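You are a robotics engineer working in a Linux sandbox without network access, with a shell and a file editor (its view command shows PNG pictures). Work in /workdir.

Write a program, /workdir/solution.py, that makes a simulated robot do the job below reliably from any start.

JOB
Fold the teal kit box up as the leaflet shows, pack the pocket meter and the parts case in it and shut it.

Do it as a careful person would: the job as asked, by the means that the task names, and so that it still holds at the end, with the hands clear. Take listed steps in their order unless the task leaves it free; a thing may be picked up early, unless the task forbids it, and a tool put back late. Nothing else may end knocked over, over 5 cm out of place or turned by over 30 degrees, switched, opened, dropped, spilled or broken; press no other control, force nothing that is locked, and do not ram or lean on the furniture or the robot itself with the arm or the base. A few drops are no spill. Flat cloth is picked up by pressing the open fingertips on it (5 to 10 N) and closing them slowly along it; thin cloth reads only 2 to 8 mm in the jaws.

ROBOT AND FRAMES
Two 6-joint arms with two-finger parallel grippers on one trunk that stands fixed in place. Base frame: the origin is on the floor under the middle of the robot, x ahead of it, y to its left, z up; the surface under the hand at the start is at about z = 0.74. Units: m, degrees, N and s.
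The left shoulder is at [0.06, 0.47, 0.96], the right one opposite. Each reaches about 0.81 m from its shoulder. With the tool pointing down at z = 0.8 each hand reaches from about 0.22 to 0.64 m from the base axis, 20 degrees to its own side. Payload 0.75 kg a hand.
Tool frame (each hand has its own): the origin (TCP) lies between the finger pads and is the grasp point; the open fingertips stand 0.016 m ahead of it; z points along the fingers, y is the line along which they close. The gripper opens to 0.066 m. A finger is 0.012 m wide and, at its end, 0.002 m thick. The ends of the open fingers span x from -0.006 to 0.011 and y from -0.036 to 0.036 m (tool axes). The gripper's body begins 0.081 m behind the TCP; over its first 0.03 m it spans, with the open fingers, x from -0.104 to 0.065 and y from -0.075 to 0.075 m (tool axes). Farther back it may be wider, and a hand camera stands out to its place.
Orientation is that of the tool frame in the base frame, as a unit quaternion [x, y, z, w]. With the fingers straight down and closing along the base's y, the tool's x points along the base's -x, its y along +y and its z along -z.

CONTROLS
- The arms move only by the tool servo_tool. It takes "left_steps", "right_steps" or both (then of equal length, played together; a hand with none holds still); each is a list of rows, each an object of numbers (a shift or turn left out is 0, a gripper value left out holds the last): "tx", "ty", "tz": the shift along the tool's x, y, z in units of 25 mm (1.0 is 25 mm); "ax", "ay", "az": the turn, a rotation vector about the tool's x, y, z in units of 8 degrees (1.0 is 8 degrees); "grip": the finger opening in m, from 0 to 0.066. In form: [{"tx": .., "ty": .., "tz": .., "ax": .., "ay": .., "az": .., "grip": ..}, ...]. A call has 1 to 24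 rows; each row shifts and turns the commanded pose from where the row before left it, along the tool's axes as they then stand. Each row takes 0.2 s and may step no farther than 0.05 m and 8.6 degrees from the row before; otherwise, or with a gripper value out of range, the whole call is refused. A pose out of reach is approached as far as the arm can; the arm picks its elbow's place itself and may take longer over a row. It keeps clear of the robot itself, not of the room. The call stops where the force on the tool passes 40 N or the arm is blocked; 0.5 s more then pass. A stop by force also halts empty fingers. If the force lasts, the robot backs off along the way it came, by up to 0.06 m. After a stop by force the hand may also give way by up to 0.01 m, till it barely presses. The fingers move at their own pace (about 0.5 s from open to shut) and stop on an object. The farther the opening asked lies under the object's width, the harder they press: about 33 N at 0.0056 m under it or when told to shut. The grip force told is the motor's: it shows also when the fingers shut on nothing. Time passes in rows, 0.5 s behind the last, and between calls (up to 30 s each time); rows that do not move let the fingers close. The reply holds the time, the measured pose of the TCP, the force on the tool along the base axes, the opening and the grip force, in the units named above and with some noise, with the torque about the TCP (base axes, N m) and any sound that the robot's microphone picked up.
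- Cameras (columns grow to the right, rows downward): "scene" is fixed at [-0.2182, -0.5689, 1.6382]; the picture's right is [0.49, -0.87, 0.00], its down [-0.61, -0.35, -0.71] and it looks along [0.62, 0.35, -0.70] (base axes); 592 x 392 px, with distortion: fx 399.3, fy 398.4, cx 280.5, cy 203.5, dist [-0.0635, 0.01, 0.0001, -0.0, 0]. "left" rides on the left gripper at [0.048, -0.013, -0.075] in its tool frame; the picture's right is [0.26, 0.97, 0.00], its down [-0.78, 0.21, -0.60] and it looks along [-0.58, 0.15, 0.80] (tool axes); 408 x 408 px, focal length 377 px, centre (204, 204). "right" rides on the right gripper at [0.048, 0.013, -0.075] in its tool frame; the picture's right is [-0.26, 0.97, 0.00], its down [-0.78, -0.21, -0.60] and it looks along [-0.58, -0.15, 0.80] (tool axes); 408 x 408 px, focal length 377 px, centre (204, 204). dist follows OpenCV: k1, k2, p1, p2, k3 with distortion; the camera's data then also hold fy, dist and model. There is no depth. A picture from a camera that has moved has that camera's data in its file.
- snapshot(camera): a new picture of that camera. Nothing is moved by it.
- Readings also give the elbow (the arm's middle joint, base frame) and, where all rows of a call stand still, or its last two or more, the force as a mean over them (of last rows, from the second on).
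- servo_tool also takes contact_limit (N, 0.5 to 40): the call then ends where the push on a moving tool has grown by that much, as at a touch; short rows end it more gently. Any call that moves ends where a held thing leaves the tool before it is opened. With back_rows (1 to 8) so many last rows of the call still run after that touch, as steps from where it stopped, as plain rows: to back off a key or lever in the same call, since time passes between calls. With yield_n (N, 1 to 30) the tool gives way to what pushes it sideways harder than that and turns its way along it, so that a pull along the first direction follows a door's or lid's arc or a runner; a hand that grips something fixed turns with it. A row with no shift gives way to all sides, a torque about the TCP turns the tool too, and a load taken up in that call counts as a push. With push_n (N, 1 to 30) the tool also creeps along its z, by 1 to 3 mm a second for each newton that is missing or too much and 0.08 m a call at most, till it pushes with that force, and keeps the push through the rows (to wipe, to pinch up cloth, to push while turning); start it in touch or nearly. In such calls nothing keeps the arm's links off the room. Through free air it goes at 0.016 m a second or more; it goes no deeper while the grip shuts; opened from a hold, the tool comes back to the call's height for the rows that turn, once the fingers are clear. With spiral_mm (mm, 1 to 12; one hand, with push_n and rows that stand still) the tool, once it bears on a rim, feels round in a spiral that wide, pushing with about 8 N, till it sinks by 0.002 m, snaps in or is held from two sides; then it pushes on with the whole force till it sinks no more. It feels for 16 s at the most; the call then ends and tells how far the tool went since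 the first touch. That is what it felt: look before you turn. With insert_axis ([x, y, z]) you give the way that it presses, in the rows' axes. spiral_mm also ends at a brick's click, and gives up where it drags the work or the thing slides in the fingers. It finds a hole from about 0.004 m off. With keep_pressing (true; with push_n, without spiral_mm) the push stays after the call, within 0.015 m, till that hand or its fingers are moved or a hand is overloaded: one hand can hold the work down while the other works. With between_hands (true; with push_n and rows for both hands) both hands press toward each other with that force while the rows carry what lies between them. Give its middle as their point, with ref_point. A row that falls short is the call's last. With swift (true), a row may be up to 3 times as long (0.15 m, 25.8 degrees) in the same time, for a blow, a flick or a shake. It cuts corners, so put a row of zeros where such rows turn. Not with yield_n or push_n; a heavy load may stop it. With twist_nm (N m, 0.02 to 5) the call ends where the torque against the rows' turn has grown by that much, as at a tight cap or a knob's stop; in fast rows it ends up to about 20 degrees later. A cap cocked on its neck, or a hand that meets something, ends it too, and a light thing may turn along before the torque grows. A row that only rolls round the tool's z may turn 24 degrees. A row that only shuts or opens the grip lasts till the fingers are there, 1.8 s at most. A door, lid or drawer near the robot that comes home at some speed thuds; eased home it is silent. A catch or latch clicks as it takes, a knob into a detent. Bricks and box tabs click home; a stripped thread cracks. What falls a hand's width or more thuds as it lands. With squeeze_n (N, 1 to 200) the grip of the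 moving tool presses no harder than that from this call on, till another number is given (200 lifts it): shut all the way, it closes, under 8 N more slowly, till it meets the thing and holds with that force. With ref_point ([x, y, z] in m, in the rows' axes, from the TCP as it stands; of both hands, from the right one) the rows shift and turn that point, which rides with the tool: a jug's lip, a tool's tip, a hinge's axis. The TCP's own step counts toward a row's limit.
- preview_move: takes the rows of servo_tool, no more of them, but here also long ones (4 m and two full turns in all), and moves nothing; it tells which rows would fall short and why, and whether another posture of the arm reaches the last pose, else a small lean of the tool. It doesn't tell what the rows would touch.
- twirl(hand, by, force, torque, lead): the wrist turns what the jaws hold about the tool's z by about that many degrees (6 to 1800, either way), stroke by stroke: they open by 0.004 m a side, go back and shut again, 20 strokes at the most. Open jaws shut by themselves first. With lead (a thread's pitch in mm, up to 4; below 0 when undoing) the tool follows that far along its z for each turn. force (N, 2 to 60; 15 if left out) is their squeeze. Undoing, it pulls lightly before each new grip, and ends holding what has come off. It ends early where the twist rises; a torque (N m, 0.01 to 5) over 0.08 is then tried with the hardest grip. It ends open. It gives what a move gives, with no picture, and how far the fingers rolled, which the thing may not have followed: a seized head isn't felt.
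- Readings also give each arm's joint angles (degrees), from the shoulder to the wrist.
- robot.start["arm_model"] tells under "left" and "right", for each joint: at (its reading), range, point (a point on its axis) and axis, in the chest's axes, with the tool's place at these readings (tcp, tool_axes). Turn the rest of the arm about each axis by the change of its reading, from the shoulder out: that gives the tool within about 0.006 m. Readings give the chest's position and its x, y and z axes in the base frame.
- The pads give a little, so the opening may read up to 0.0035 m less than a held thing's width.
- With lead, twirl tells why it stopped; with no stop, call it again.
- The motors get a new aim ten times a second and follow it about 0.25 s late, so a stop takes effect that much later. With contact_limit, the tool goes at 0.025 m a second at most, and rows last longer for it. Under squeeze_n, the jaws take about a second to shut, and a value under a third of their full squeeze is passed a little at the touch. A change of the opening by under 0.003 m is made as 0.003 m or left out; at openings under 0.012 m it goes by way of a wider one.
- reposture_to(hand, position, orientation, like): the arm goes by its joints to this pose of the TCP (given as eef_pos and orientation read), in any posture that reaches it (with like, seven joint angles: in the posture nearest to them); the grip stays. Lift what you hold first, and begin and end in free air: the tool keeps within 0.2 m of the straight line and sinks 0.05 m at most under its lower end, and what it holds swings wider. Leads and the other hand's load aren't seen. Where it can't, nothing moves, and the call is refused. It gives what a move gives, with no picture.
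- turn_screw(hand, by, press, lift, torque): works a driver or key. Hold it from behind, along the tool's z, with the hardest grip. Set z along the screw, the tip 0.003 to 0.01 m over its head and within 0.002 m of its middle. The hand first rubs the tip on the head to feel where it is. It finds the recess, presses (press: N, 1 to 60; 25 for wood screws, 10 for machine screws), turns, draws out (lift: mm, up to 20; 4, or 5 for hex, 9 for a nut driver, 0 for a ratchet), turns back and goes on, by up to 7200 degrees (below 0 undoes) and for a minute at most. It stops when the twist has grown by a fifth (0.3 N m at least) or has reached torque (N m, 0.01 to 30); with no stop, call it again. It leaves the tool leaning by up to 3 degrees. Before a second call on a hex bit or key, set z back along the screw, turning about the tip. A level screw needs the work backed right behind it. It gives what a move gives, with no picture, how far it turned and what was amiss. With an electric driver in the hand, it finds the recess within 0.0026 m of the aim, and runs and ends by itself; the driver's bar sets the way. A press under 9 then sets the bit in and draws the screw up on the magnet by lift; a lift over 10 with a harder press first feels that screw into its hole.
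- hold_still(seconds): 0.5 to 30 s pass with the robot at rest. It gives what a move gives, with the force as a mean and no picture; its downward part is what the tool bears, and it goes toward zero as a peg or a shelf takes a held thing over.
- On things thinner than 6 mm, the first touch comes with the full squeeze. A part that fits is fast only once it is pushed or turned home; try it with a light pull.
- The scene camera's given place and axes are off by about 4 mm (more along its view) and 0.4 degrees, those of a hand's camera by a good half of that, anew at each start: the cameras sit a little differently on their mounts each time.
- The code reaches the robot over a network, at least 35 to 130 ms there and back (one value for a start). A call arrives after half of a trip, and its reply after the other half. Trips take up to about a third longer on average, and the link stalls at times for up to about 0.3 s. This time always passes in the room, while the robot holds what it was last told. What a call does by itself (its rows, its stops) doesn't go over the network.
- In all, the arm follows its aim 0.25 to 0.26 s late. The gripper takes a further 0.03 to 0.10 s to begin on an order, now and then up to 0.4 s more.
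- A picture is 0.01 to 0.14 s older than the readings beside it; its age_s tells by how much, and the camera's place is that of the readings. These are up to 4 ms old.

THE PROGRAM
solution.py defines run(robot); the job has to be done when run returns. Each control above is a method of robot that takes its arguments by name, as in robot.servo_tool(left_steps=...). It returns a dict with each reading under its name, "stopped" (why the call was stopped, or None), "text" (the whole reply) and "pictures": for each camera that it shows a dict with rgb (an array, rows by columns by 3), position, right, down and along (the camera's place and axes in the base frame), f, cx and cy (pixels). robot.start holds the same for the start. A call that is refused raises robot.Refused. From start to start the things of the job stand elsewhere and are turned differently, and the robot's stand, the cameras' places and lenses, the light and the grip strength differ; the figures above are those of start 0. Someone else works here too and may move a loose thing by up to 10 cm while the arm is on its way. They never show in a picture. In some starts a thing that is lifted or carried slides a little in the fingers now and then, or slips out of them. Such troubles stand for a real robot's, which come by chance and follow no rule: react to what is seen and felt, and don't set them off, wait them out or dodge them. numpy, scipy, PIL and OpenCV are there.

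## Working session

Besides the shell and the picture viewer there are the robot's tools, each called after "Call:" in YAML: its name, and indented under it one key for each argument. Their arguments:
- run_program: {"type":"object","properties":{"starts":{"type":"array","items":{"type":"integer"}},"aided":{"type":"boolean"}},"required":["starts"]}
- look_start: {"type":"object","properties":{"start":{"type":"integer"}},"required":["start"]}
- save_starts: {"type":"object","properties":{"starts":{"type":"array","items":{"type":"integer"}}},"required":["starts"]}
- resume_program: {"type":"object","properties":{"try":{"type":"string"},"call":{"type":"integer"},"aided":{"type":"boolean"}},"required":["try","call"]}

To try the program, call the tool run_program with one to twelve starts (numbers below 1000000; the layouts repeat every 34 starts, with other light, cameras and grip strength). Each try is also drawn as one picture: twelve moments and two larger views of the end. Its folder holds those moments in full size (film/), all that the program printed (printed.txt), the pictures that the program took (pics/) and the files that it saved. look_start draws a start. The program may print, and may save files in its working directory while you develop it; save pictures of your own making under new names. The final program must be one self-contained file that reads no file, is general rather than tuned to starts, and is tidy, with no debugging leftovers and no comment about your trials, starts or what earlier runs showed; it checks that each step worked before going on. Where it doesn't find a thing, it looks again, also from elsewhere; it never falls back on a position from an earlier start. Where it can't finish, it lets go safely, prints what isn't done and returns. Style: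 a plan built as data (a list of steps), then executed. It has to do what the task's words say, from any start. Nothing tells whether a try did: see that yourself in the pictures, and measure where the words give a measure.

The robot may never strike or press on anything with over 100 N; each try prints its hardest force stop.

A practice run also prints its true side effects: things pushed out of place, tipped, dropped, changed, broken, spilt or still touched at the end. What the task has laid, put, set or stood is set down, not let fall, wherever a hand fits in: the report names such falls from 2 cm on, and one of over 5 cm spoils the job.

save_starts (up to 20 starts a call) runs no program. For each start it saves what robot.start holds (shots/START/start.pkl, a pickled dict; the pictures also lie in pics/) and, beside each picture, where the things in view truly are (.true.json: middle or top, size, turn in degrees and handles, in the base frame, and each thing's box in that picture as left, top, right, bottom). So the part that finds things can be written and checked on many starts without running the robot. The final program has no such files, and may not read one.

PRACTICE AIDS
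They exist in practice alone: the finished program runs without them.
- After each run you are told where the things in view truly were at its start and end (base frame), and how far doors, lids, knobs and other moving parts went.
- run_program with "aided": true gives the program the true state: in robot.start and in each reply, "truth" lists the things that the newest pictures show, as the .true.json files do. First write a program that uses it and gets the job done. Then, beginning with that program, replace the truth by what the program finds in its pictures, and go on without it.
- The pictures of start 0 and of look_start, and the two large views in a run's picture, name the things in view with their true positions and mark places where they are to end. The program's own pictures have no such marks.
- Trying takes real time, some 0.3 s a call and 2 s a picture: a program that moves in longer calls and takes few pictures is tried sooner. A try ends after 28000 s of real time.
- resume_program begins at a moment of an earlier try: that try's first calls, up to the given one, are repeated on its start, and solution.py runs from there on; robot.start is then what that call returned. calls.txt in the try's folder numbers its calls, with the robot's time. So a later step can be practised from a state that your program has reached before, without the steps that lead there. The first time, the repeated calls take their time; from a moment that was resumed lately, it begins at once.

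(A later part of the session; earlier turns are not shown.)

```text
truly, at the end (base frame, m): teal kit box middle [0.367, 0.031, 0.741], turned 176.0 degrees; pocket meter middle [0.369, 0.057, 0.751], turned -94.0 degrees; teal kit box inside top [0.367, 0.029, 0.743], turned 176.0 degrees; parts case middle [0.365, -0.011, 0.751], turned -94.0 degrees; teal kit box wall top middle [0.373, 0.114, 0.791], turned to 89.0 degrees (shut 90.0, open 0.0); teal kit box front wall middle [0.373, 0.118, 0.766], turned to 89.4 degrees (shut 90.0, open 0.0); teal kit box inner wall middle [0.373, 0.111, 0.766], turned to 90.2 degrees (shut 90.0, open 0.0); blue thumb nut middle [0.35, 0.56, 0.747], turned -90.0 degrees; white bearing cap middle [0.439, 0.567, 0.762], turned -90.0 degrees; teal kit box back wall middle [0.361, -0.055, 0.766], turned to 90.0 degrees (shut 90.0, open 0.0); teal kit box right back ear middle [0.302, -0.048, 0.766], turned to 90.0 degrees (shut 90.0, open 0.0); teal kit box left back ear middle [0.42, -0.056, 0.766], turned to 90.3 degrees (shut 90.0, open 0.0); white bearing post middle [0.511, 0.567, 0.773], turned -90.0 degrees; teal kit box lid middle [0.367, 0.026, 0.787], turned to 92.3 degrees (shut 90.0, open 0.0); teal kit box right side middle [0.281, 0.037, 0.766], turned to 89.5 degrees (shut 90.0, open 0.0); teal kit box right lid wing middle [0.284, 0.035, 0.768], turned to 87.9 degrees (shut 90.0, open 0.0)
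truly, parts that move: teal kit box front wall turns from 90 (shut) to 0 (open) degrees: 0 at the start, -0.6 to 90.6 on the way, 89.4 at the end; teal kit box wall top turns from 90 (shut) to 0 (open) degrees: 0 at the start, -0.5 to 98.1 on the way, 89 at the end; teal kit box lid turns from 90 (shut) to 0 (open) degrees: 0 at the start, -0.2 to 92.3 on the way, 92.3 at the end; teal kit box inner wall turns from 90 (shut) to 0 (open) degrees: 0 at the start, -0.5 to 109.5 on the way, 90.2 at the end; teal kit box right lid wing turns from 90 (shut) to 0 (open) degrees: 0 at the start, 0 to 146.3 on the way, 87.9 at the end; teal kit box back wall turns from 90 (shut) to 0 (open) degrees: -0 at the start, -1.3 to 90.8 on the way, 90 at the end; teal kit box right back ear turns from 90 (shut) to 0 (open) degrees: 0 at the start, -22.6 to 152.3 on the way, 90 at the end; teal kit box right front ear turns from 90 (shut) to 0 (open) degrees: 0 at the start, -22.6 to 153 on the way, 89.6 at the end

start 41: the program ran to its end; ended at 1300 s after 465 calls; force stops 2, the hardest at 40 N; side effects: none; picture: runs/068_start41/film.png
truly, at the start (base frame, m): teal kit box middle [0.389, 0.043, 0.741], turned -160.0 degrees; pocket meter middle [0.345, 0.347, 0.748], turned 38.0 degrees; teal kit box inside top [0.39, 0.042, 0.743], turned -160.0 degrees; parts case middle [0.527, -0.348, 0.748], turned 2.0 degrees; teal kit box right back ear middle [0.323, -0.098, 0.741], turned to 0.0 degrees (shut 90.0, open 0.0); teal kit box back wall middle [0.427, -0.061, 0.741], turned to -0.0 degrees (shut 90.0, open 0.0); teal kit box right lid wing middle [0.37, -0.198, 0.741], turned to 0.0 degrees (shut 90.0, open 0.0); teal kit box right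 side middle [0.285, 0.006, 0.741], turned to 0.0 degrees (shut 90.0, open 0.0); teal kit box lid middle [0.464, -0.161, 0.741], turned to 0.0 degrees (shut 90.0, open 0.0); teal kit box front wall middle [0.351, 0.148, 0.741], turned to -0.0 degrees (shut 90.0, open 0.0); teal kit box wall top middle [0.342, 0.174, 0.741], turned to -0.0 degrees (shut 90.0, open 0.0); teal kit box inner wall middle [0.333, 0.2, 0.741], turned to 0.0 degrees (shut 90.0, open 0.0); teal kit box right front ear middle [0.247, 0.111, 0.741], turned to -0.0 degrees (shut 90.0, open 0.0); teal kit box left front ear middle [0.455, 0.187, 0.741], turned to -0.0 degrees (shut 90.0, open 0.0); teal kit box left back ear middle [0.532, -0.023, 0.741], turned to 0.0 degrees (shut 90.0, open 0.0); teal kit box left side middle [0.494, 0.081, 0.741], turned to 0.0 degrees (shut 90.0, open 0.0)
truly, at the end (base frame, m): teal kit box middle [0.367, 0.032, 0.741], turned 176.0 degrees; pocket meter middle [0.37, 0.061, 0.751], turned -94.0 degrees; teal kit box inside top [0.367, 0.03, 0.743], turned 176.0 degrees; parts case middle [0.365, -0.011, 0.751], turned -93.0 degrees; teal kit box wall top middle [0.373, 0.115, 0.791], turned to 89.8 degrees (shut 90.0, open 0.0); orange pulley middle [0.401, 0.525, 0.762], turned 180.0 degrees; teal kit box front wall middle [0.373, 0.118, 0.766], turned to 89.4 degrees (shut 90.0, open 0.0); pulley rest middle [0.4, 0.525, 0.745], turned -90.0 degrees; teal kit box back wall middle [0.362, -0.055, 0.766], turned to 89.9 degrees (shut 90.0, open 0.0); teal kit box right back ear middle [0.303, -0.047, 0.766], turned to 90.8 degrees (shut 90.0, open 0.0); teal kit box left back ear middle [0.421, -0.055, 0.766], turned to 89.6 degrees (shut 90.0, open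 0.0); teal kit box lid middle [0.367, 0.027, 0.787], turned to 92.5 degrees (shut 90.0, open 0.0); teal kit box right side middle [0.281, 0.037, 0.766], turned to 89.5 degrees (shut 90.0, open 0.0); white bearing cap middle [0.439, 0.617, 0.762], turned -90.0 degrees; teal kit box left side middle [0.454, 0.026, 0.766], turned to 89.5 degrees (shut 90.0, open 0.0); white bearing post middle [0.511, 0.617, 0.773], turned -90.0 degrees
truly, parts that move: teal kit box right back ear turns from 90 (shut) to 0 (open) degrees: 0 at the start, -20 to 153 on the way, 90.8 at the end; teal kit box back wall turns from 90 (shut) to 0 (open) degrees: -0 at the start, -2.1 to 91 on the way, 89.9 at the end; teal kit box right lid wing turns from 90 (shut) to 0 (open) degrees: 0 at the start, 0 to 148.4 on the way, 88.5 at the end; teal kit box right side turns from 90 (shut) to 0 (open) degrees: 0 at the start, 0 to 143.3 on the way, 89.5 at the end; teal kit box lid turns from 90 (shut) to 0 (open) degrees: 0 at the start, -0.5 to 92.5 on the way, 92.5 at the end; teal kit box front wall turns from 90 (shut) to 0 (open) degrees: -0 at the start, -2.7 to 90.6 on the way, 89.4 at the end; teal kit box wall top turns from 90 (shut) to 0 (open) degrees: -0 at the start, -0.4 to 98.2 on the way, 89.8 at the end; teal kit box inner wall turns from 90 (shut) to 0 (open) degrees: 0 at the start, -0.1 to 108.6 on the way, 89.4 at the end

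start 45: the program ran to its end; ended at 1296 s after 475 calls; force stops 1, the hardest at 40 N; side effects: none; picture: runs/068_start45/film.png
truly, at the start (base frame, m): teal kit box middle [0.493, -0.027, 0.741], turned 176.0 degrees; pocket meter middle [0.468, 0.383, 0.748], turned 124.0 degrees; teal kit box inside top [0.493, -0.028, 0.743], turned 176.0 degrees; parts case middle [0.47, -0.376, 0.751], turned 154.0 degrees; teal kit box right back ear middle [0.374, -0.13, 0.741], turned to 0.0 degrees (shut 90.0, open 0.0); teal kit box inner wall middle [0.504, 0.139, 0.741], turned to 0.0 degrees (shut 90.0, open 0.0); teal kit box wall top middle [0.502, 0.112, 0.741], turned to 0.0 degrees (shut 90.0, open 0.0); teal kit box right front ear middle [0.39, 0.093, 0.741], turned to 0.0 degrees (shut 90.0, open 0.0); teal kit box right lid wing middle [0.377, -0.24, 0.742], turned to 0.0 degrees (shut 90.0, open 0.0); teal kit box front wall middle [0.5, 0.084, 0.741], turned to 0.0 degrees (shut 90.0, open 0.0); teal kit box right side middle [0.382, -0.019, 0.741], turned to -0.0 degrees (shut 90.0, open 0.0); teal kit box back wall middle [0.485, -0.138, 0.741], turned to -0.0 degrees (shut 90.0, open 0.0); teal kit box lid middle [0.478, -0.244, 0.742], turned to 0.0 degrees (shut 90.0, open 0.0); teal kit box left front ear middle [0.611, 0.078, 0.741], turned to -0.0 degrees (shut 90.0, open 0.0); teal kit box lid flap middle [0.471, -0.345, 0.741], turned to -0.0 degrees (shut 90.0, open 0.0); teal kit box left back ear middle [0.596, -0.145, 0.741], turned to 0.0 degrees (shut 90.0, open 0.0)
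truly, at the end (base frame, m): teal kit box middle [0.378, 0.035, 0.741], turned -179.0 degrees; pocket meter middle [0.377, 0.063, 0.751], turned -89.0 degrees; teal kit box inside top [0.378, 0.033, 0.743], turned -179.0 degrees; parts case middle [0.384, -0.006, 0.751], turned -88.0 degrees; teal kit box wall top middle [0.377, 0.118, 0.791], turned to 88.4 degrees (shut 90.0, open 0.0); orange pulley middle [0.401, 0.525, 0.762], turned 180.0 degrees; teal kit box front wall middle [0.377, 0.122, 0.766], turned to 89.4 degrees (shut 90.0, open 0.0); teal kit box inner wall middle [0.377, 0.115, 0.767], turned to 90.8 degrees (shut 90.0, open 0.0); pulley rest middle [0.4, 0.525, 0.745], turned -90.0 degrees; teal kit box right back ear middle [0.32, -0.049, 0.766], turned to 89.6 degrees (shut 90.0, open 0.0); teal kit box back wall middle [0.379, -0.052, 0.766], turned to 89.8 degrees (shut 90.0, open 0.0); blue thumb nut middle [0.35, 0.61, 0.747], turned -90.0 degrees; teal kit box lid middle [0.378, 0.03, 0.787], turned to 92.6 degrees (shut 90.0, open 0.0); teal kit box left back ear middle [0.438, -0.048, 0.766], turned to 89.6 degrees (shut 90.0, open 0.0); teal kit box right side middle [0.291, 0.034, 0.766], turned to 89.5 degrees (shut 90.0, open 0.0); teal kit box right lid wing middle [0.295, 0.031, 0.768], turned to 87.9 degrees (shut 90.0, open 0.0)
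truly, parts that move: teal kit box right back ear turns from 90 (shut) to 0 (open) degrees: 0 at the start, -26.5 to 151.8 on the way, 89.6 at the end; teal kit box inner wall turns from 90 (shut) to 0 (open) degrees: 0 at the start, -0.5 to 108.9 on the way, 90.8 at the end; teal kit box wall top turns from 90 (shut) to 0 (open) degrees: 0 at the start, -0.6 to 97.5 on the way, 88.4 at the end; teal kit box right front ear turns from 90 (shut) to 0 (open) degrees: 0 at the start, -26.6 to 152.8 on the way, 89.6 at the end; teal kit box right lid wing turns from 90 (shut) to 0 (open) degrees: 0 at the start, 0 to 146.9 on the way, 87.9 at the end; teal kit box front wall turns from 90 (shut) to 0 (open) degrees: 0 at the start, -0.7 to 90.6 on the way, 89.4 at the end; teal kit box right side turns from 90 (shut) to 0 (open) degrees: -0 at the start, -0 to 145.7 on the way, 89.5 at the end; teal kit box back wall turns from 90 (shut) to 0 (open) degrees: -0 at the start, -1.2 to 90.7 on the way, 89.8 at the end

start 46: the program ran to its end; ended at 1199 s after 433 calls; force stops 1, the hardest at 40 N; side effects: none; picture: runs/068_start46/film.png
truly, at the start (base frame, m): teal kit box middle [0.454, 0.021, 0.741], turned -170.0 degrees; pocket meter middle [0.393, 0.313, 0.748], turned 97.0 degrees; teal kit box inside top [0.454, 0.019, 0.743], turned -170.0 degrees; parts case middle [0.502, -0.398, 0.748], turned -163.0 degrees; teal kit box right lid wing middle [0.394, -0.214, 0.741], turned to 0.0 degrees (shut 90.0, open 0.0); teal kit box right back ear middle [0.365, -0.108, 0.741], turned to 0.0 degrees (shut 90.0, open 0.0); teal kit box right front ear middle [0.325, 0.112, 0.741], turned to -0.0 degrees (shut 90.0, open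 0.0); teal kit box lid middle [0.493, -0.193, 0.741], turned to 0.0 degrees (shut 90.0, open 0.0); teal kit box back wall middle [0.474, -0.088, 0.741], turned to -0.0 degrees (shut 90.0, open 0.0); teal kit box front wall middle [0.434, 0.131, 0.741], turned to -0.0 degrees (shut 90.0, open 0.0); teal kit box wall top middle [0.429, 0.158, 0.741], turned to -0.0 degrees (shut 90.0, open 0.0); teal kit box right side middle [0.345, 0.001, 0.741], turned to 0.0 degrees (shut 90.0, open 0.0); teal kit box inner wall middle [0.424, 0.185, 0.741], turned to 0.0 degrees (shut 90.0, open 0.0); teal kit box lid flap middle [0.511, -0.293, 0.741], turned to 0.0 degrees (shut 90.0, open 0.0); teal kit box left lid wing middle [0.593, -0.178, 0.741], turned to 0.0 degrees (shut 90.0, open 0.0); teal kit box left back ear middle [0.583, -0.068, 0.741], turned to 0.0 degrees (shut 90.0, open 0.0)
truly, at the end (base frame, m): teal kit box middle [0.371, 0.015, 0.741], turned 177.0 degrees; pocket meter middle [0.373, 0.048, 0.751], turned 88.0 degrees; teal kit box inside top [0.371, 0.013, 0.743], turned 177.0 degrees; parts case middle [0.371, -0.014, 0.751], turned 87.0 degrees; orange pulley middle [0.401, 0.475, 0.762], turned 180.0 degrees; pulley rest middle [0.4, 0.475, 0.745], turned -90.0 degrees; teal kit box wall top middle [0.375, 0.098, 0.791], turned to 90.2 degrees (shut 90.0, open 0.0); teal kit box front wall middle [0.375, 0.101, 0.766], turned to 89.4 degrees (shut 90.0, open 0.0); teal kit box inner wall middle [0.374, 0.094, 0.766], turned to 89.0 degrees (shut 90.0, open 0.0); blue thumb nut middle [0.35, 0.56, 0.747], turned -90.0 degrees; white bearing cap middle [0.439, 0.567, 0.762], turned -90.0 degrees; teal kit box back wall middle [0.367, -0.072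, 0.766], turned to 89.9 degrees (shut 90.0, open 0.0); teal kit box right back ear middle [0.308, -0.066, 0.766], turned to 90.3 degrees (shut 90.0, open 0.0); teal kit box left back ear middle [0.426, -0.071, 0.766], turned to 89.6 degrees (shut 90.0, open 0.0); white bearing post middle [0.511, 0.567, 0.773], turned -90.0 degrees; green brush holder middle [0.434, 0.623, 0.777], turned -90.0 degrees
truly, parts that move: teal kit box right lid wing turns from 90 (shut) to 0 (open) degrees: 0 at the start, 0 to 147.7 on the way, 88.1 at the end; teal kit box right back ear turns from 90 (shut) to 0 (open) degrees: 0 at the start, -30.8 to 152.8 on the way, 90.3 at the end; teal kit box right front ear turns from 90 (shut) to 0 (open) degrees: -0 at the start, -30.8 to 150.4 on the way, 89.6 at the end; teal kit box lid turns from 90 (shut) to 0 (open) degrees: 0 at the start, -0.2 to 92.4 on the way, 92.4 at the end; teal kit box back wall turns from 90 (shut) to 0 (open) degrees: -0 at the start, -2.2 to 91 on the way, 89.9 at the end; teal kit box front wall turns from 90 (shut) to 0 (open) degrees: -0 at the start, -1.4 to 90.5 on the way, 89.4 at the end; teal kit box wall top turns from 90 (shut) to 0 (open) degrees: -0 at the start, -0.5 to 98.1 on the way, 90.2 at the end; teal kit box right side turns from 90 (shut) to 0 (open) degrees: 0 at the start, 0 to 147.4 on the way, 89.5 at the end

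start 50: the program ran to its end; ended at 1738 s after 824 calls; force stops 0; side effects: none; picture: runs/068_start50/film.png
truly, at the start (base frame, m): teal kit box middle [0.446, 0.045, 0.741], turned -175.0 degrees; pocket meter middle [0.487, 0.415, 0.748], turned -166.0 degrees; teal kit box inside top [0.446, 0.044, 0.743], turned -175.0 degrees; parts case middle [0.311, -0.306, 0.748], turned -79.0 degrees; teal kit box inner wall middle [0.431, 0.211, 0.741], turned to 0.0 degrees (shut 90.0, open 0.0); teal kit box wall top middle [0.433, 0.184, 0.741], turned to -0.0 degrees (shut 90.0, open 0.0); teal kit box front wall middle [0.436, 0.156, 0.741], turned to -0.0 degrees (shut 90.0, open 0.0); teal kit box right back ear middle [0.346, -0.075, 0.741], turned to 0.0 degrees (shut 90.0, open 0.0); teal kit box right lid wing middle [0.366, -0.184, 0.741], turned to 0.0 degrees (shut 90.0, open 0.0); teal kit box left front ear middle [0.546, 0.168, 0.741], turned to -0.0 degrees (shut 90.0, open 0.0); teal kit box right front ear middle [0.325, 0.147, 0.741], turned to -0.0 degrees (shut 90.0, open 0.0); teal kit box back wall middle [0.457, -0.066, 0.741], turned to -0.0 degrees (shut 90.0, open 0.0); teal kit box lid middle [0.467, -0.171, 0.741], turned to 0.0 degrees (shut 90.0, open 0.0); teal kit box right side middle [0.336, 0.035, 0.741], turned to 0.0 degrees (shut 90.0, open 0.0); teal kit box lid flap middle [0.476, -0.272, 0.741], turned to 0.0 degrees (shut 90.0, open 0.0); teal kit box left side middle [0.557, 0.056, 0.741], turned to 0.0 degrees (shut 90.0, open 0.0)
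truly, at the end (base frame, m): teal kit box middle [0.365, 0.023, 0.741], turned -180.0 degrees; pocket meter middle [0.32, 0.051, 0.776], turned -89.0 degrees; teal kit box inside top [0.365, 0.021, 0.743], turned -180.0 degrees; parts case middle [0.52, -0.378, 0.748], turned 180.0 degrees; teal kit box lid flap middle [0.367, -0.262, 0.823], turned to 80.7 degrees (shut 90.0, open 0.0); teal kit box right lid wing middle [0.284, -0.186, 0.794], turned to 88.6 degrees (shut 90.0, open 0.0); teal kit box lid middle [0.366, -0.189, 0.775], turned to 11.9 degrees (shut 90.0, open 0.0); teal kit box left lid wing middle [0.449, -0.185, 0.794], turned to 87.5 degrees (shut 90.0, open 0.0); teal kit box wall top middle [0.365, 0.106, 0.791], turned to 89.2 degrees (shut 90.0, open 0.0); teal kit box front wall middle [0.365, 0.11, 0.766], turned to 89.4 degrees (shut 90.0, open 0.0); teal kit box inner wall middle [0.365, 0.103, 0.766], turned to 90.0 degrees (shut 90.0, open 0.0); orange pulley middle [0.401, 0.575, 0.762], turned 180.0 degrees; teal kit box back wall middle [0.366, -0.088, 0.745], turned to 7.7 degrees (shut 90.0, open 0.0); pulley rest middle [0.4, 0.575, 0.745], turned -90.0 degrees; teal kit box right back ear middle [0.306, -0.06, 0.766], turned to 91.2 degrees (shut 90.0, open 0.0); teal kit box left back ear middle [0.425, -0.06, 0.766], turned to 89.2 degrees (shut 90.0, open 0.0)
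truly, parts that move: teal kit box inner wall turns from 90 (shut) to 0 (open) degrees: 0 at the start, 0 to 104.6 on the way, 90 at the end; teal kit box wall top turns from 90 (shut) to 0 (open) degrees: -0 at the start, -0.3 to 98.1 on the way, 89.2 at the end; teal kit box front wall turns from 90 (shut) to 0 (open) degrees: -0 at the start, -1.9 to 90.6 on the way, 89.4 at the end; teal kit box right back ear turns from 90 (shut) to 0 (open) degrees: 0 at the start, -27.8 to 153.5 on the way, 91.2 at the end; teal kit box right lid wing turns from 90 (shut) to 0 (open) degrees: 0 at the start, 0 to 148.4 on the way, 88.6 at the end; teal kit box left front ear turns from 90 (shut) to 0 (open) degrees: -0 at the start, -27.9 to 150.4 on the way, 89.6 at the end; teal kit box right front ear turns from 90 (shut) to 0 (open) degrees: -0 at the start, -27.8 to 153.1 on the way, 89.6 at the end; teal kit box back wall turns from 90 (shut) to 0 (open) degrees: -0 at the start, -2.1 to 68.6 on the way, 7.7 at the end

start 51: the program ran to its end; ended at 1129 s after 405 calls; force stops 1, the hardest at 40 N; side effects: none; picture: runs/068_start51/film.png
truly, at the start (base frame, m): teal kit box middle [0.337, 0.001, 0.742], turned 156.0 degrees; pocket meter middle [0.505, 0.225, 0.748], turned 29.0 degrees; teal kit box inside top [0.337, -0.001, 0.743], turned 156.0 degrees; parts case middle [0.565, -0.462, 0.748], turned 98.0 degrees; teal kit box left lid wing middle [0.342, -0.241, 0.741], turned to 0.0 degrees (shut 90.0, open 0.0); teal kit box left back ear middle [0.395, -0.145, 0.742], turned to -0.0 degrees (shut 90.0, open 0.0); teal kit box lid middle [0.251, -0.198, 0.741], turned to 0.1 degrees (shut 90.0, open 0.0); box leaflet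 middle [0.649, -0.082, 0.873], turned -83.0 degrees; teal kit box right side middle [0.236, 0.045, 0.742], turned to -0.0 degrees (shut 90.0, open 0.0); teal kit box right front ear middle [0.281, 0.148, 0.742], turned to 0.0 degrees (shut 90.0, open 0.0); teal kit box back wall middle [0.293, -0.101, 0.742], turned to -0.1 degrees (shut 90.0, open 0.0); teal kit box lid flap middle [0.21, -0.291, 0.741], turned to -0.0 degrees (shut 90.0, open 0.0); teal kit box left side middle [0.439, -0.043, 0.742], turned to -0.0 degrees (shut 90.0, open 0.0); teal kit box front wall middle [0.382, 0.103, 0.742], turned to 0.0 degrees (shut 90.0, open 0.0); teal kit box wall top middle [0.393, 0.129, 0.742], turned to 0.0 degrees (shut 90.0, open 0.0); teal kit box inner wall middle [0.404, 0.154, 0.742], turned to 0.0 degrees (shut 90.0, open 0.0)
truly, at the end (base frame, m): teal kit box middle [0.375, 0.023, 0.741], turned 179.0 degrees; pocket meter middle [0.377, 0.05, 0.751], turned -92.0 degrees; teal kit box inside top [0.375, 0.021, 0.743], turned 179.0 degrees; parts case middle [0.375, -0.018, 0.751], turned 89.0 degrees; orange pulley middle [0.351, 0.425, 0.762], turned 180.0 degrees; pulley rest middle [0.35, 0.425, 0.745], turned -90.0 degrees; white bearing cap middle [0.389, 0.517, 0.762], turned -90.0 degrees; blue thumb nut middle [0.3, 0.51, 0.747], turned -90.0 degrees; teal kit box wall top middle [0.377, 0.107, 0.791], turned to 87.8 degrees (shut 90.0, open 0.0); teal kit box front wall middle [0.377, 0.11, 0.766], turned to 89.4 degrees (shut 90.0, open 0.0); teal kit box inner wall middle [0.377, 0.103, 0.767], turned to 91.3 degrees (shut 90.0, open 0.0); green brush holder middle [0.384, 0.573, 0.777], turned -90.0 degrees; motor parts holder middle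 [0.425, 0.545, 0.75], turned -90.0 degrees; field coil middle [0.295, 0.585, 0.753], turned -90.0 degrees; teal kit box back wall middle [0.372, -0.063, 0.766], turned to 90.2 degrees (shut 90.0, open 0.0); teal kit box right back ear middle [0.313, -0.058, 0.766], turned to 90.8 degrees (shut 90.0, open 0.0)
truly, parts that move: teal kit box left lid wing turns from 90 (shut) to 0 (open) degrees: 0 at the start, 0 to 147.3 on the way, 87.9 at the end; teal kit box left back ear turns from 90 (shut) to 0 (open) degrees: -0 at the start, -27.3 to 150.7 on the way, 89.8 at the end; teal kit box lid turns from 90 (shut) to 0 (open) degrees: 0.1 at the start, -4.5 to 92.2 on the way, 92.2 at the end; teal kit box right side turns from 90 (shut) to 0 (open) degrees: -0 at the start, -0 to 145.2 on the way, 89.5 at the end; teal kit box right front ear turns from 90 (shut) to 0 (open) degrees: 0 at the start, -25.3 to 152 on the way, 89.6 at the end; teal kit box back wall turns from 90 (shut) to 0 (open) degrees: -0.1 at the start, -1.2 to 90.8 on the way, 90.2 at the end; teal kit box lid flap turns from 90 (shut) to 0 (open) degrees: -0 at the start, -17.6 to 137.1 on the way, 88.1 at the end; teal kit box left side turns from 90 (shut) to 0 (open) degrees: -0 at the start, -0 to 146 on the way, 89.5 at the end

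start 76: the program ran to its end; ended at 1149 s after 405 calls; force stops 0; side effects: none; picture: runs/068_start76/film.png
truly, at the start (base frame, m): teal kit box middle [0.393, 0.009, 0.741], turned -155.0 degrees; pocket meter middle [0.495, 0.344, 0.748], turned 0.0 degrees; teal kit box inside top [0.394, 0.008, 0.743], turned -155.0 degrees; parts case middle [0.341, -0.35, 0.748], turned -139.0 degrees; teal kit box wall top middle [0.334, 0.135, 0.741], turned to -0.0 degrees (shut 90.0, open 0.0); teal kit box inner wall middle [0.322, 0.16, 0.741], turned to 0.0 degrees (shut 90.0, open 0.0); teal kit box front wall middle [0.346, 0.11, 0.741], turned to -0.0 degrees (shut 90.0, open 0.0); teal kit box left front ear middle [0.446, 0.158, 0.741], turned to -0.0 degrees (shut 90.0, open 0.0); teal kit box right back ear middle [0.34, -0.138, 0.741], turned to 0.0 degrees (shut 90.0, open 0.0); teal kit box right side middle [0.292, -0.038, 0.741], turned to 0.0 degrees (shut 90.0, open 0.0); teal kit box right lid wing middle [0.395, -0.233, 0.741], turned to 0.0 degrees (shut 90.0, open 0.0); teal kit box back wall middle [0.44, -0.091, 0.741], turned to -0.0 degrees (shut 90.0, open 0.0); teal kit box left side middle [0.494, 0.057, 0.741], turned to 0.0 degrees (shut 90.0, open 0.0); teal kit box right front ear middle [0.245, 0.064, 0.741], turned to -0.0 degrees (shut 90.0, open 0.0); teal kit box lid middle [0.485, -0.187, 0.741], turned to 0.0 degrees (shut 90.0, open 0.0); teal kit box left back ear middle [0.54, -0.044, 0.741], turned to 0.0 degrees (shut 90.0, open 0.0)
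truly, at the end (base frame, m): teal kit box middle [0.372, 0.027, 0.741], turned -180.0 degrees; pocket meter middle [0.374, 0.055, 0.751], turned 90.0 degrees; teal kit box inside top [0.372, 0.025, 0.743], turned -180.0 degrees; parts case middle [0.372, -0.012, 0.751], turned -90.0 degrees; teal kit box wall top middle [0.371, 0.11, 0.791], turned to 88.3 degrees (shut 90.0, open 0.0); teal kit box front wall middle [0.371, 0.114, 0.766], turned to 89.4 degrees (shut 90.0, open 0.0); teal kit box back wall middle [0.372, -0.06, 0.766], turned to 89.9 degrees (shut 90.0, open 0.0); teal kit box right back ear middle [0.313, -0.056, 0.766], turned to 91.0 degrees (shut 90.0, open 0.0); teal kit box left back ear middle [0.432, -0.056, 0.766], turned to 89.6 degrees (shut 90.0, open 0.0); white bearing cap middle [0.439, 0.617, 0.762], turned -90.0 degrees; teal kit box lid middle [0.372, 0.022, 0.787], turned to 92.5 degrees (shut 90.0, open 0.0); teal kit box right side middle [0.285, 0.026, 0.766], turned to 89.5 degrees (shut 90.0, open 0.0); teal kit box right lid wing middle [0.289, 0.024, 0.768], turned to 87.9 degrees (shut 90.0, open 0.0); white bearing post middle [0.511, 0.617, 0.773], turned -90.0 degrees; teal kit box left side middle [0.459, 0.028, 0.766], turned to 89.5 degrees (shut 90.0, open 0.0); motor parts holder middle [0.475, 0.645, 0.75], turned -90.0 degrees
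truly, parts that move: teal kit box wall top turns from 90 (shut) to 0 (open) degrees: -0 at the start, -0.4 to 97.8 on the way, 88.3 at the end; teal kit box inner wall turns from 90 (shut) to 0 (open) degrees: 0 at the start, -0.1 to 107.9 on the way, 90.9 at the end; teal kit box front wall turns from 90 (shut) to 0 (open) degrees: -0 at the start, -2.3 to 90.6 on the way, 89.4 at the end; teal kit box left front ear turns from 90 (shut) to 0 (open) degrees: -0 at the start, -27.9 to 150.1 on the way, 89.6 at the end; teal kit box right back ear turns from 90 (shut) to 0 (open) degrees: 0 at the start, -21.7 to 153.4 on the way, 91 at the end; teal kit box right side turns from 90 (shut) to 0 (open) degrees: 0 at the start, 0 to 143.9 on the way, 89.5 at the end; teal kit box right lid wing turns from 90 (shut) to 0 (open) degrees: 0 at the start, 0 to 147.3 on the way, 87.9 at the end; teal kit box back wall turns from 90 (shut) to 0 (open) degrees: -0 at the start, -2.7 to 90.8 on the way, 89.9 at the end
```

```bash
cd /workdir; ./s 2>&1 | grep -v "click, click\|is folded, packed" | cut -c1-170 | awk '{k=$0; gsub(/#[0-9]+/,"",k); if (k!=p) print; p=k}' | head -120
```

```text
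== 068_start34
  acts 8:2 11:4 21:2
  [28] end #424 1218s real 1810s cpu 72s
== 068_start35
  acts 5:2 8:4 11:2
  [19] >> #315 stopped in row 16 (left hand): the held thing left the tool; the commanded pose is now the measured one
  [28] end #460 1254s real 1854s cpu 76s
== 068_start36
  acts 3:2 21:2 28:5
  [3] !! put the pocket meter out of the way: the pocket meter is no longer where it was seen
  [28] >> #406 stopped in row 6 (left hand): the held thing left the tool; the commanded pose is now the measured one
  [28] >> #412 stopped in row 19 (right hand): the force on the tool passed its limit at 40 N (the readings are from after the stop); the comm
  [28] !! shut the lid: the move was stopped: stopped in row 19 (right hand): the force on the tool passed its limit at 40 N (the readings a
  [28] >> #425 stopped in row 6 (left hand): the held thing left the tool; the commanded pose is now the measured one
  [28] >> #432 stopped in row 12 (right hand): the force on the tool passed its limit at 40 N (the readings are from after the stop); the comm
  [28] !! shut the lid: the move was stopped: stopped in row 12 (right hand): the force on the tool passed its limit at 40 N (the readings a
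  [28] >> #450 stopped in row 13 (right hand): the force on the tool passed its limit at 40 N (the readings are from after the stop); the comm
  [28] !! shut the lid: the move was stopped: stopped in row 13 (right hand): the force on the tool passed its limit at 40 N (the readings a
  [28] >> #468 stopped in row 21 (right hand): the force on the tool passed its limit at 40 N (the readings are from after the stop); the comm
  [28] !! shut the lid: the move was stopped: stopped in row 21 (right hand): the force on the tool passed its limit at 40 N (the readings a
  [28] end #495 1380s real 2005s cpu 76s
== 068_start37
  acts 28:2
  [19] >> #253 stopped in row 24 (left hand): the held thing left the tool; the commanded pose is now the measured one
  [28] >> #380 stopped in row 6 (left hand): the held thing left the tool; the commanded pose is now the measured one
  [28] >> #386 stopped in row 19 (right hand): the force on the tool passed its limit at 40 N (the readings are from after the stop); the comm
  [28] !! shut the lid: the move was stopped: stopped in row 19 (right hand): the force on the tool passed its limit at 40 N (the readings a
  [28] end #413 1145s real 1694s cpu 67s
== 068_start38
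  acts 11:3 28:2
  [19] >> #265 stopped in row 5 (left hand): the held thing left the tool; the commanded pose is now the measured one
  [28] >> #397 stopped in row 2 (left hand): the held thing left the tool; the commanded pose is now the measured one
  [28] >> #398 stopped in row 3 (right hand): the force on the tool passed its limit at 41 N (the readings are from after the stop); the comma
  [28] !! shut the lid: the move was stopped: stopped in row 3 (right hand): the force on the tool passed its limit at 41 N (the readings ar
  [28] end #425 1238s real 1810s cpu 74s
== 068_start40
  acts 8:4 11:2 18:3 28:4
  [28] >> #417 stopped in row 6 (left hand): the held thing left the tool; the commanded pose is now the measured one
  [28] >> #423 stopped in row 24 (right hand): the force on the tool passed its limit at 40 N (the readings are from after the stop); the comm
  [28] !! shut the lid: the move was stopped: stopped in row 24 (right hand): the force on the tool passed its limit at 40 N (the readings a
  [28] >> #441 stopped in row 22 (right hand): the force on the tool passed its limit at 40 N (the readings are from after the stop); the comm
  [28] !! shut the lid: the move was stopped: stopped in row 22 (right hand): the force on the tool passed its limit at 40 N (the readings a
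  [28] >> #459 stopped in row 22 (right hand): the force on the tool passed its limit at 40 N (the readings are from after the stop); the comm
  [28] !! shut the lid: the move was stopped: stopped in row 22 (right hand): the force on the tool passed its limit at 40 N (the readings a
  [28] end #485 1314s real 1923s cpu 79s
== 068_start41
  acts 5:2 11:2 21:3 28:3
  [28] >> #412 stopped in row 6 (left hand): the held thing left the tool; the commanded pose is now the measured one
  [28] >> #419 stopped in row 4 (right hand): the force on the tool passed its limit at 40 N (the readings are from after the stop); the comma
  [28] !! shut the lid: the move was stopped: stopped in row 4 (right hand): the force on the tool passed its limit at 40 N (the readings ar
  [28] >> #437 stopped in row 22 (right hand): the force on the tool passed its limit at 40 N (the readings are from after the stop); the comm
  [28] !! shut the lid: the move was stopped: stopped in row 22 (right hand): the force on the tool passed its limit at 40 N (the readings a
  [28] end #465 1300s real 1932s cpu 75s
== 068_start45
  acts 5:2 11:2 18:4 28:2
  [28] >> #448 stopped in row 5 (right hand): the force on the tool passed its limit at 40 N (the readings are from after the stop); the comma
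  [28] !! shut the lid: the move was stopped: stopped in row 5 (right hand): the force on the tool passed its limit at 40 N (the readings ar
  [28] end #475 1296s real 1881s cpu 79s
== 068_start46
  acts 8:2 11:3 26:2 28:2
  [26] !! pack the pocket meter: the pocket meter is no longer where it was seen
  [28] >> #400 stopped in row 6 (left hand): the held thing left the tool; the commanded pose is now the measured one
  [28] >> #406 stopped in row 18 (right hand): the force on the tool passed its limit at 40 N (the readings are from after the stop); the comm
  [28] !! shut the lid: the move was stopped: stopped in row 18 (right hand): the force on the tool passed its limit at 40 N (the readings a
  [28] end #433 1198s real 1772s cpu 71s
== 068_start50
  acts 8:2 11:2
  [26] !! pack the pocket meter: the pocket meter is nowhere to be seen
  [26] !! Not done: pack the pocket meter; pack the parts case; shut the lid
  [26] end #824 1738s real 2241s cpu 95s
== 068_start51
  acts 11:2 28:2
  [28] >> #378 stopped in row 5 (right hand): the force on the tool passed its limit at 40 N (the readings are from after the stop); the comma
  [28] !! shut the lid: the move was stopped: stopped in row 5 (right hand): the force on the tool passed its limit at 40 N (the readings ar
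  [28] end #405 1129s real 1707s cpu 67s
== 068_start76
  acts 11:2
  [28] end #405 1149s real 1689s cpu 68s
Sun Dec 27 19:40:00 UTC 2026
```

```bash
cd /workdir; for k in 36 38 45 34 76; do echo == $k; awk '/^28 /{f=1} f' runs/068_start$k/verb.txt | grep -v "home/fly\|view/fly\|press_on/\|approach/fly\|approach/move\|withdraw\|!!" | sed -e 's/q \[[^]]*\]//' -e 's/[fn]s=[0-9/?]* *//g' -e 's/[fn][fb]e=\(8[89]\|9[012]\)[0-9/?]* *//g' -e 's/fw=[0-9/]* wt=[0-9/]* iw=[0-9/]*//' | cut -c1-150 | head -26; done; grep -n "stopped" runs/068_start36/calls.txt | head; sed -n '1,3p' runs/068_start36/calls.txt
```

```text
== 36
28 #398 1098s shut the lid
   look #400 0.90 pose [368 18] 0.5 err [3.0 4.6] -0.5  bw=12? fl=80/82 fwg=90? nwg=87 
   act #400
   look #403 0.99 pose [367 15] 0.7 err [2.3 1.9] -0.3  bw=12? fl=80/82 fwg=90/88 nwg=87 
   >> #406 stopped in row 6 (left hand): the held thing left the tool; the commanded pose is now the measured one
#407 1116s shut_lid/clamp_front l tip [-0.9 82.4 42.0] err [-0.9 1.0 -0.6] F [6 -2 1] w11.6  | [0.365 0.01  1.   ]  fl=82 nwg=88 
   >> #412 stopped in row 19 (right hand): the force on the tool passed its limit at 40 N (the readings are from after the stop); the commanded pose i
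#412 1134s act/shut_lid r tip [18.8 -39.6 104.0] err [18.8 -56.4 33.7] F [5 5 1] w0.0  | [0.379 0.02  4.   ]  bw=91 lid=36 fwg=88 fbe=104 nwg=88 nbe=1
#412 1134s act/shut_lid l tip [9.7 94.0 41.8] err [9.7 12.6 -0.8] F [-2 3 0] w11.3  | [0.379 0.02  4.   ]  bw=91 lid=36 fwg=88 fbe=104 nwg=88 nbe=104
   look #419 0.88 pose [365 19] 1.2 err [2.9 4.0] 0.2  bw=37 lid=15 fl=80/82 fwg=90/88 nwg=86 
   act #419
   look #422 0.98 pose [364 16] 1.4 err [2.1 1.1] 0.4  bw=37? lid=15 fl=80/82 fwg=90/88 nwg=86 
   >> #425 stopped in row 6 (left hand): the held thing left the tool; the commanded pose is now the measured one
#426 1164s shut_lid/clamp_front l tip [-1.7 81.5 41.8] err [-1.7 0.1 -0.8] F [1 -0 -2] w11.0  | [0.362 0.008 1.   ]  bw=36 lid=14 fl=82 
   >> #432 stopped in row 12 (right hand): the force on the tool passed its limit at 40 N (the readings are from after the stop); the commanded pose i
#432 1182s act/shut_lid r tip [16.7 -48.8 98.0] err [16.7 -65.6 27.7] F [6 3 0] w0.0  | [0.377 0.019 4.   ]  bw=91 lid=35 fwg=88 fbe=106 nwg=88 nbe=10
#432 1182s act/shut_lid l tip [9.7 92.1 41.7] err [9.7 10.7 -0.9] F [-2 3 1] w11.0  | [0.377 0.019 4.   ]  bw=91 lid=35 fwg=88 fbe=106 nwg=88 nbe=106
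   look #439 0.90 pose [364 22] 1.0 err [3.4 3.6] 0.0  bw=40 lid=15 fl=79 fwg=90/88 nwg=86/88 
   act #439
   look #442 0.98 pose [364 19] 1.2 err [2.6 0.8] 0.2  bw=40? lid=15 fl=79 fwg=90/88 nwg=86/88 
#445 1212s shut_lid/clamp_front l tip [-1.0 83.0 41.8] err [-1.0 1.6 -0.8] F [1 1 -3] w12.2  | [0.361 0.017 1.   ]  bw=40 lid=15 fl=78 
   >> #450 stopped in row 13 (right hand): the force on the tool passed its limit at 40 N (the readings are from after the stop); the commanded pose i
#450 1230s act/shut_lid r tip [16.6 -45.1 97.1] err [16.6 -61.9 26.9] F [7 5 1] w0.0  | [0.376 0.024 4.   ]  bw=91 lid=36 fwg=88 fbe=105 nwg=88 nbe=10
#450 1230s act/shut_lid l tip [10.3 94.3 42.4] err [10.3 12.9 -0.2] F [-2 4 3] w11.0  | [0.376 0.024 4.   ]  bw=91 lid=36 fwg=88 fbe=105 nwg=88 nbe=10
   look #457 0.90 pose [363 25] 0.6 err [3.0 4.3] -0.4  bw=41 lid=16 fl=80 fwg=89/88 nwg=86 
   act #457
== 38
28 #384 1099s shut the lid
   look #386 0.88 pose [370 24] 0.5 err [-2.2 -3.0] -0.5  bw=7? lid=10 fl=78/81 fwg=88? nwg=85/87 
   act #386
   look #389 0.98 pose [368 23] 0.4 err [-3.5 -4.4] -0.6  bw=7? lid=10 fl=78/81 fwg=88/86 nwg=85/87 
#392 1117s shut_lid/clamp_front l tip [-2.8 82.9 41.2] err [-2.8 1.5 -1.4] F [-1 1 0] w13.7  | [0.372 0.027 1.   ]  bw=8 fl=81 nwg=87 
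   >> #397 stopped in row 2 (left hand): the held thing left the tool; the commanded pose is now the measured one
   >> #398 stopped in row 3 (right hand): the force on the tool passed its limit at 41 N (the readings are from after the stop); the commanded pose is
#398 1137s act/shut_lid r tip [14.1 7.5 103.4] err [14.1 -9.3 33.1] F [4 4 1] w0.0  | [0.388 0.039 3.   ]  bw=91 lid=57 fl=82 fwg=87 fbe=100 nwg=87 nb
#398 1137s act/shut_lid l tip [10.3 94.8 40.7] err [10.3 13.4 -1.9] F [3 1 2] w13.0  | [0.388 0.039 3.   ]  bw=91 lid=57 fl=82 fwg=87 fbe=100 nwg=87 n
   look #405 0.89 pose [368 27] -1.2 err [-2.4 -2.5] -1.2  bw=43? lid=28 fl=81 fwg=88/86 nwg=86 
   act #405
   look #408 0.98 pose [367 24] -1.0 err [-3.3 -4.9] -1.0  bw=43? lid=28 fl=81 fwg=88/86 nwg=86 
#411 1167s shut_lid/clamp_front l tip [0.7 82.1 42.3] err [0.7 0.7 -0.3] F [3 -2 -0] w13.3  | [0.371 0.027 0.   ]  bw=43 lid=28 fl=81 
#417 1189s act/shut_lid r tip [0.2 14.1 68.4] err [0.2 -2.7 -1.8] F [-7 -15 12] w0.0  | [0.373 0.032 0.   ]  bw=91 lid=82 fl=103 fwg=88 nwg=88 
#417 1189s act/shut_lid l tip [1.7 86.8 41.3] err [1.7 5.4 -1.3] F [-4 7 -1] w12.6  | [0.373 0.032 0.   ]  bw=91 lid=82 fl=103 fwg=88 nwg=88 
#418 1191s shut_lid/unclamp_front l tip [1.0 133.0 97.5] err [1.0 -0.6 1.9] F [11 -8 -7] w16.6  | [0.373 0.032 0.   ]  bw=90 lid=83 fl=95 fwg=88 nwg=8
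#419 1193s act/shut_lid r tip [-0.5 25.5 52.8] err [-0.5 0.0 -3.5] F [-7 -10 10] w0.0  | [0.373 0.032 0.   ]  bw=90 lid=92 fl=88 fwg=88 nwg=88 
#421 1226s shut_lid/rise r tip [-0.4 25.1 158.6] err [-0.4 -0.4 2.3] F [-1 -1 -8] w0.0  | [0.373 0.032 0.   ]  bw=90 lid=92 fl=88 fwg=88 nwg=88 
   look #424 0.97 pose [371 31] -0.3 err [-2.0 -0.9] -0.3  bw=89 lid=90? fl=90/88 fwg=90? nwg=90? 
end #425 1238s real 1810s cpu 74s
== 45
28 #435 1163s shut the lid
   look #437 0.88 pose [372 27] 0.1 err [-0.7 -0.1] -0.9  bw=7/10 lid=8/5 fl=79/81 fwg=91? nwg=86 
   act #437
   look #440 0.98 pose [373 24] 0.2 err [-0.4 -2.7] -0.8  bw=7? lid=8/5 fl=79/81 fwg=91/88 nwg=86 
#443 1179s shut_lid/clamp_front l tip [-0.2 83.6 41.1] err [-0.2 2.2 -1.5] F [-1 -1 1] w14.0  | [0.373 0.027 0.   ]  bw=10 fl=81 nwg=88 
   >> #448 stopped in row 5 (right hand): the force on the tool passed its limit at 40 N (the readings are from after the stop); the commanded pose is
#448 1198s act/shut_lid r tip [14.6 5.3 101.9] err [14.6 -11.5 31.7] F [1 2 0] w0.0  | [0.386 0.038 3.   ]  bw=91 lid=58 fl=84 fwg=88 fbe=98 nwg=88 nb
#448 1198s act/shut_lid l tip [10.4 94.6 40.1] err [10.4 13.2 -2.5] F [-4 4 1] w14.0  | [0.386 0.038 3.   ]  bw=91 lid=58 fl=84 fwg=88 fbe=98 nwg=88 n
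   look #455 0.87 pose [375 33] -0.4 err [0.2 1.1] -0.4  bw=43 lid=28 fl=82 fwg=91/88 nwg=87 
   act #455
   look #458 0.98 pose [376 29] -0.1 err [0.7 -2.7] -0.1  bw=43? lid=28 fl=82 fwg=91/88 nwg=87 
#461 1226s shut_lid/clamp_front l tip [0.4 82.9 40.8] err [0.4 1.5 -1.8] F [3 -1 -0] w14.0  | [0.375 0.031 0.   ]  bw=43 lid=28 fl=81 
#467 1248s act/shut_lid r tip [1.2 15.0 69.7] err [1.2 -1.7 -0.5] F [-8 -14 10] w0.0  | [0.378 0.035 1.   ]  bw=91 lid=81 fl=104 fwg=88 nwg=88 
#467 1248s act/shut_lid l tip [3.0 87.5 40.3] err [3.0 6.1 -2.3] F [-0 1 1] w13.6  | [0.378 0.035 1.   ]  bw=91 lid=81 fl=104 fwg=88 nwg=88 
#468 1250s shut_lid/unclamp_front l tip [0.3 136.4 95.1] err [0.3 2.8 -0.4] F [10 -9 -7] w16.8  | [0.378 0.035 1.   ]  bw=90 lid=82 fl=95 fwg=88 nwg=8
#469 1252s act/shut_lid r tip [-1.5 24.0 51.6] err [-1.5 -1.5 -4.6] F [-6 -9 12] w0.0  | [0.378 0.035 1.   ]  bw=90 lid=92 fl=88 fwg=88 nwg=88 
#471 1284s shut_lid/rise r tip [-1.2 27.0 158.4] err [-1.2 1.5 2.2] F [-1 1 -9] w0.0  | [0.378 0.035 1.   ]  bw=90 lid=93 fl=88 fwg=88 nwg=88 
   look #474 0.98 pose [378 38] 0.6 err [0.1 3.0] -0.4  bw=90 lid=90/93 fl=90/88 fwg=90? nwg=90/88 
end #475 1296s real 1881s cpu 79s
== 34
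28 #403 1131s shut the lid
   look #405 0.87 pose [377 15] 1.2 err [3.4 -0.7] 0.2  bw=12? fl=79/82 fwg=90? nwg=85 
   act #405
   look #408 0.98 pose [377 14] 1.3 err [2.6 -1.5] 0.3  bw=12? fl=79/82 fwg=90/88 nwg=85 
#411 1148s shut_lid/clamp_front l tip [-0.7 83.3 40.8] err [-0.7 1.9 -1.8] F [-2 -1 -0] w14.0  | [0.374 0.015 1.   ]  bw=14 fl=82 nwg=86 
#416 1169s act/shut_lid r tip [6.2 13.7 68.0] err [6.2 -3.0 -2.2] F [-11 -17 13] w0.0  | [0.378 0.019 1.   ]  bw=91 lid=81 fl=104 fwg=88 nwg=88 
#416 1169s act/shut_lid l tip [2.5 86.9 40.6] err [2.5 5.5 -2.0] F [-1 5 0] w13.8  | [0.378 0.019 1.   ]  bw=91 lid=81 fl=104 fwg=88 nwg=88 
#417 1171s shut_lid/unclamp_front l tip [2.7 133.7 97.3] err [2.7 0.1 1.7] F [11 -9 -6] w16.6  | [0.379 0.019 1.   ]  bw=90 lid=81 fl=96 fwg=88 nwg=88
#418 1173s act/shut_lid r tip [2.5 23.0 50.1] err [2.5 -2.5 -6.2] F [-8 -10 12] w0.0  | [0.378 0.019 1.   ]  bw=90 lid=92 fl=88 fwg=88 nwg=88 
#420 1206s shut_lid/rise r tip [3.7 26.0 155.8] err [3.7 0.5 -0.4] F [-1 -1 -9] w0.0  | [0.378 0.018 1.   ]  bw=90 lid=92 fl=88 fwg=88 nwg=88 
   look #423 0.98 pose [381 20] 2.0 err [2.6 2.4] 1.0  bw=90 lid=90? fl=90/88 fwg=90? nwg=90? 
end #424 1218s real 1810s cpu 72s
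== 76
28 #384 1064s shut the lid
   look #386 0.88 pose [373 20] -0.5 err [4.3 -3.5] -0.5  bw=8 lid=7/5 fl=79/81 fwg=89/86 nwg=86 
   act #386
   look #389 0.98 pose [373 18] -0.5 err [3.5 -6.3] -0.5  bw=8? lid=7/5 fl=79/81 fwg=89/86 nwg=86 nbe=93
#392 1080s shut_lid/clamp_front l tip [1.1 81.9 41.5] err [1.1 0.5 -1.1] F [-1 -0 0] w13.7  | [0.369 0.023 0.   ]  bw=10 fl=81 nwg=88 
#397 1100s act/shut_lid r tip [1.6 14.8 69.0] err [1.6 -2.0 -1.3] F [-8 -15 12] w0.0  | [0.372 0.027 0.   ]  bw=91 lid=81 fl=104 fwg=88 nwg=88 
#397 1100s act/shut_lid l tip [3.8 86.3 40.9] err [3.8 4.9 -1.7] F [2 2 1] w13.7  | [0.372 0.027 0.   ]  bw=91 lid=81 fl=104 fwg=88 nwg=88 
#398 1102s shut_lid/unclamp_front l tip [1.9 133.7 95.2] err [1.9 0.1 -0.4] F [10 -8 -7] w16.7  | [0.372 0.027 0.   ]  bw=90 lid=82 fl=95 fwg=88 nwg=8
#399 1104s act/shut_lid r tip [-1.2 24.2 50.8] err [-1.2 -1.3 -5.5] F [-6 -9 10] w0.0  | [0.372 0.027 0.   ]  bw=90 lid=92 fl=88 fwg=88 nwg=88 
#401 1137s shut_lid/rise r tip [0.8 27.3 158.3] err [0.8 1.8 2.1] F [-0 2 -8] w0.0  | [0.372 0.027 0.   ]  bw=90 lid=92 fl=88 fwg=88 nwg=88 
   look #404 0.97 pose [377 25] 0.1 err [4.7 -2.3] 0.1  bw=90 lid=91/92 fl=90/88 fwg=90? nwg=90/88 nbe=93/91
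end #405 1149s real 1689s cpu 68s
1 0.9 s reposture_to
2 5.2 s servo_tool
3 6.0 s reposture_to
```

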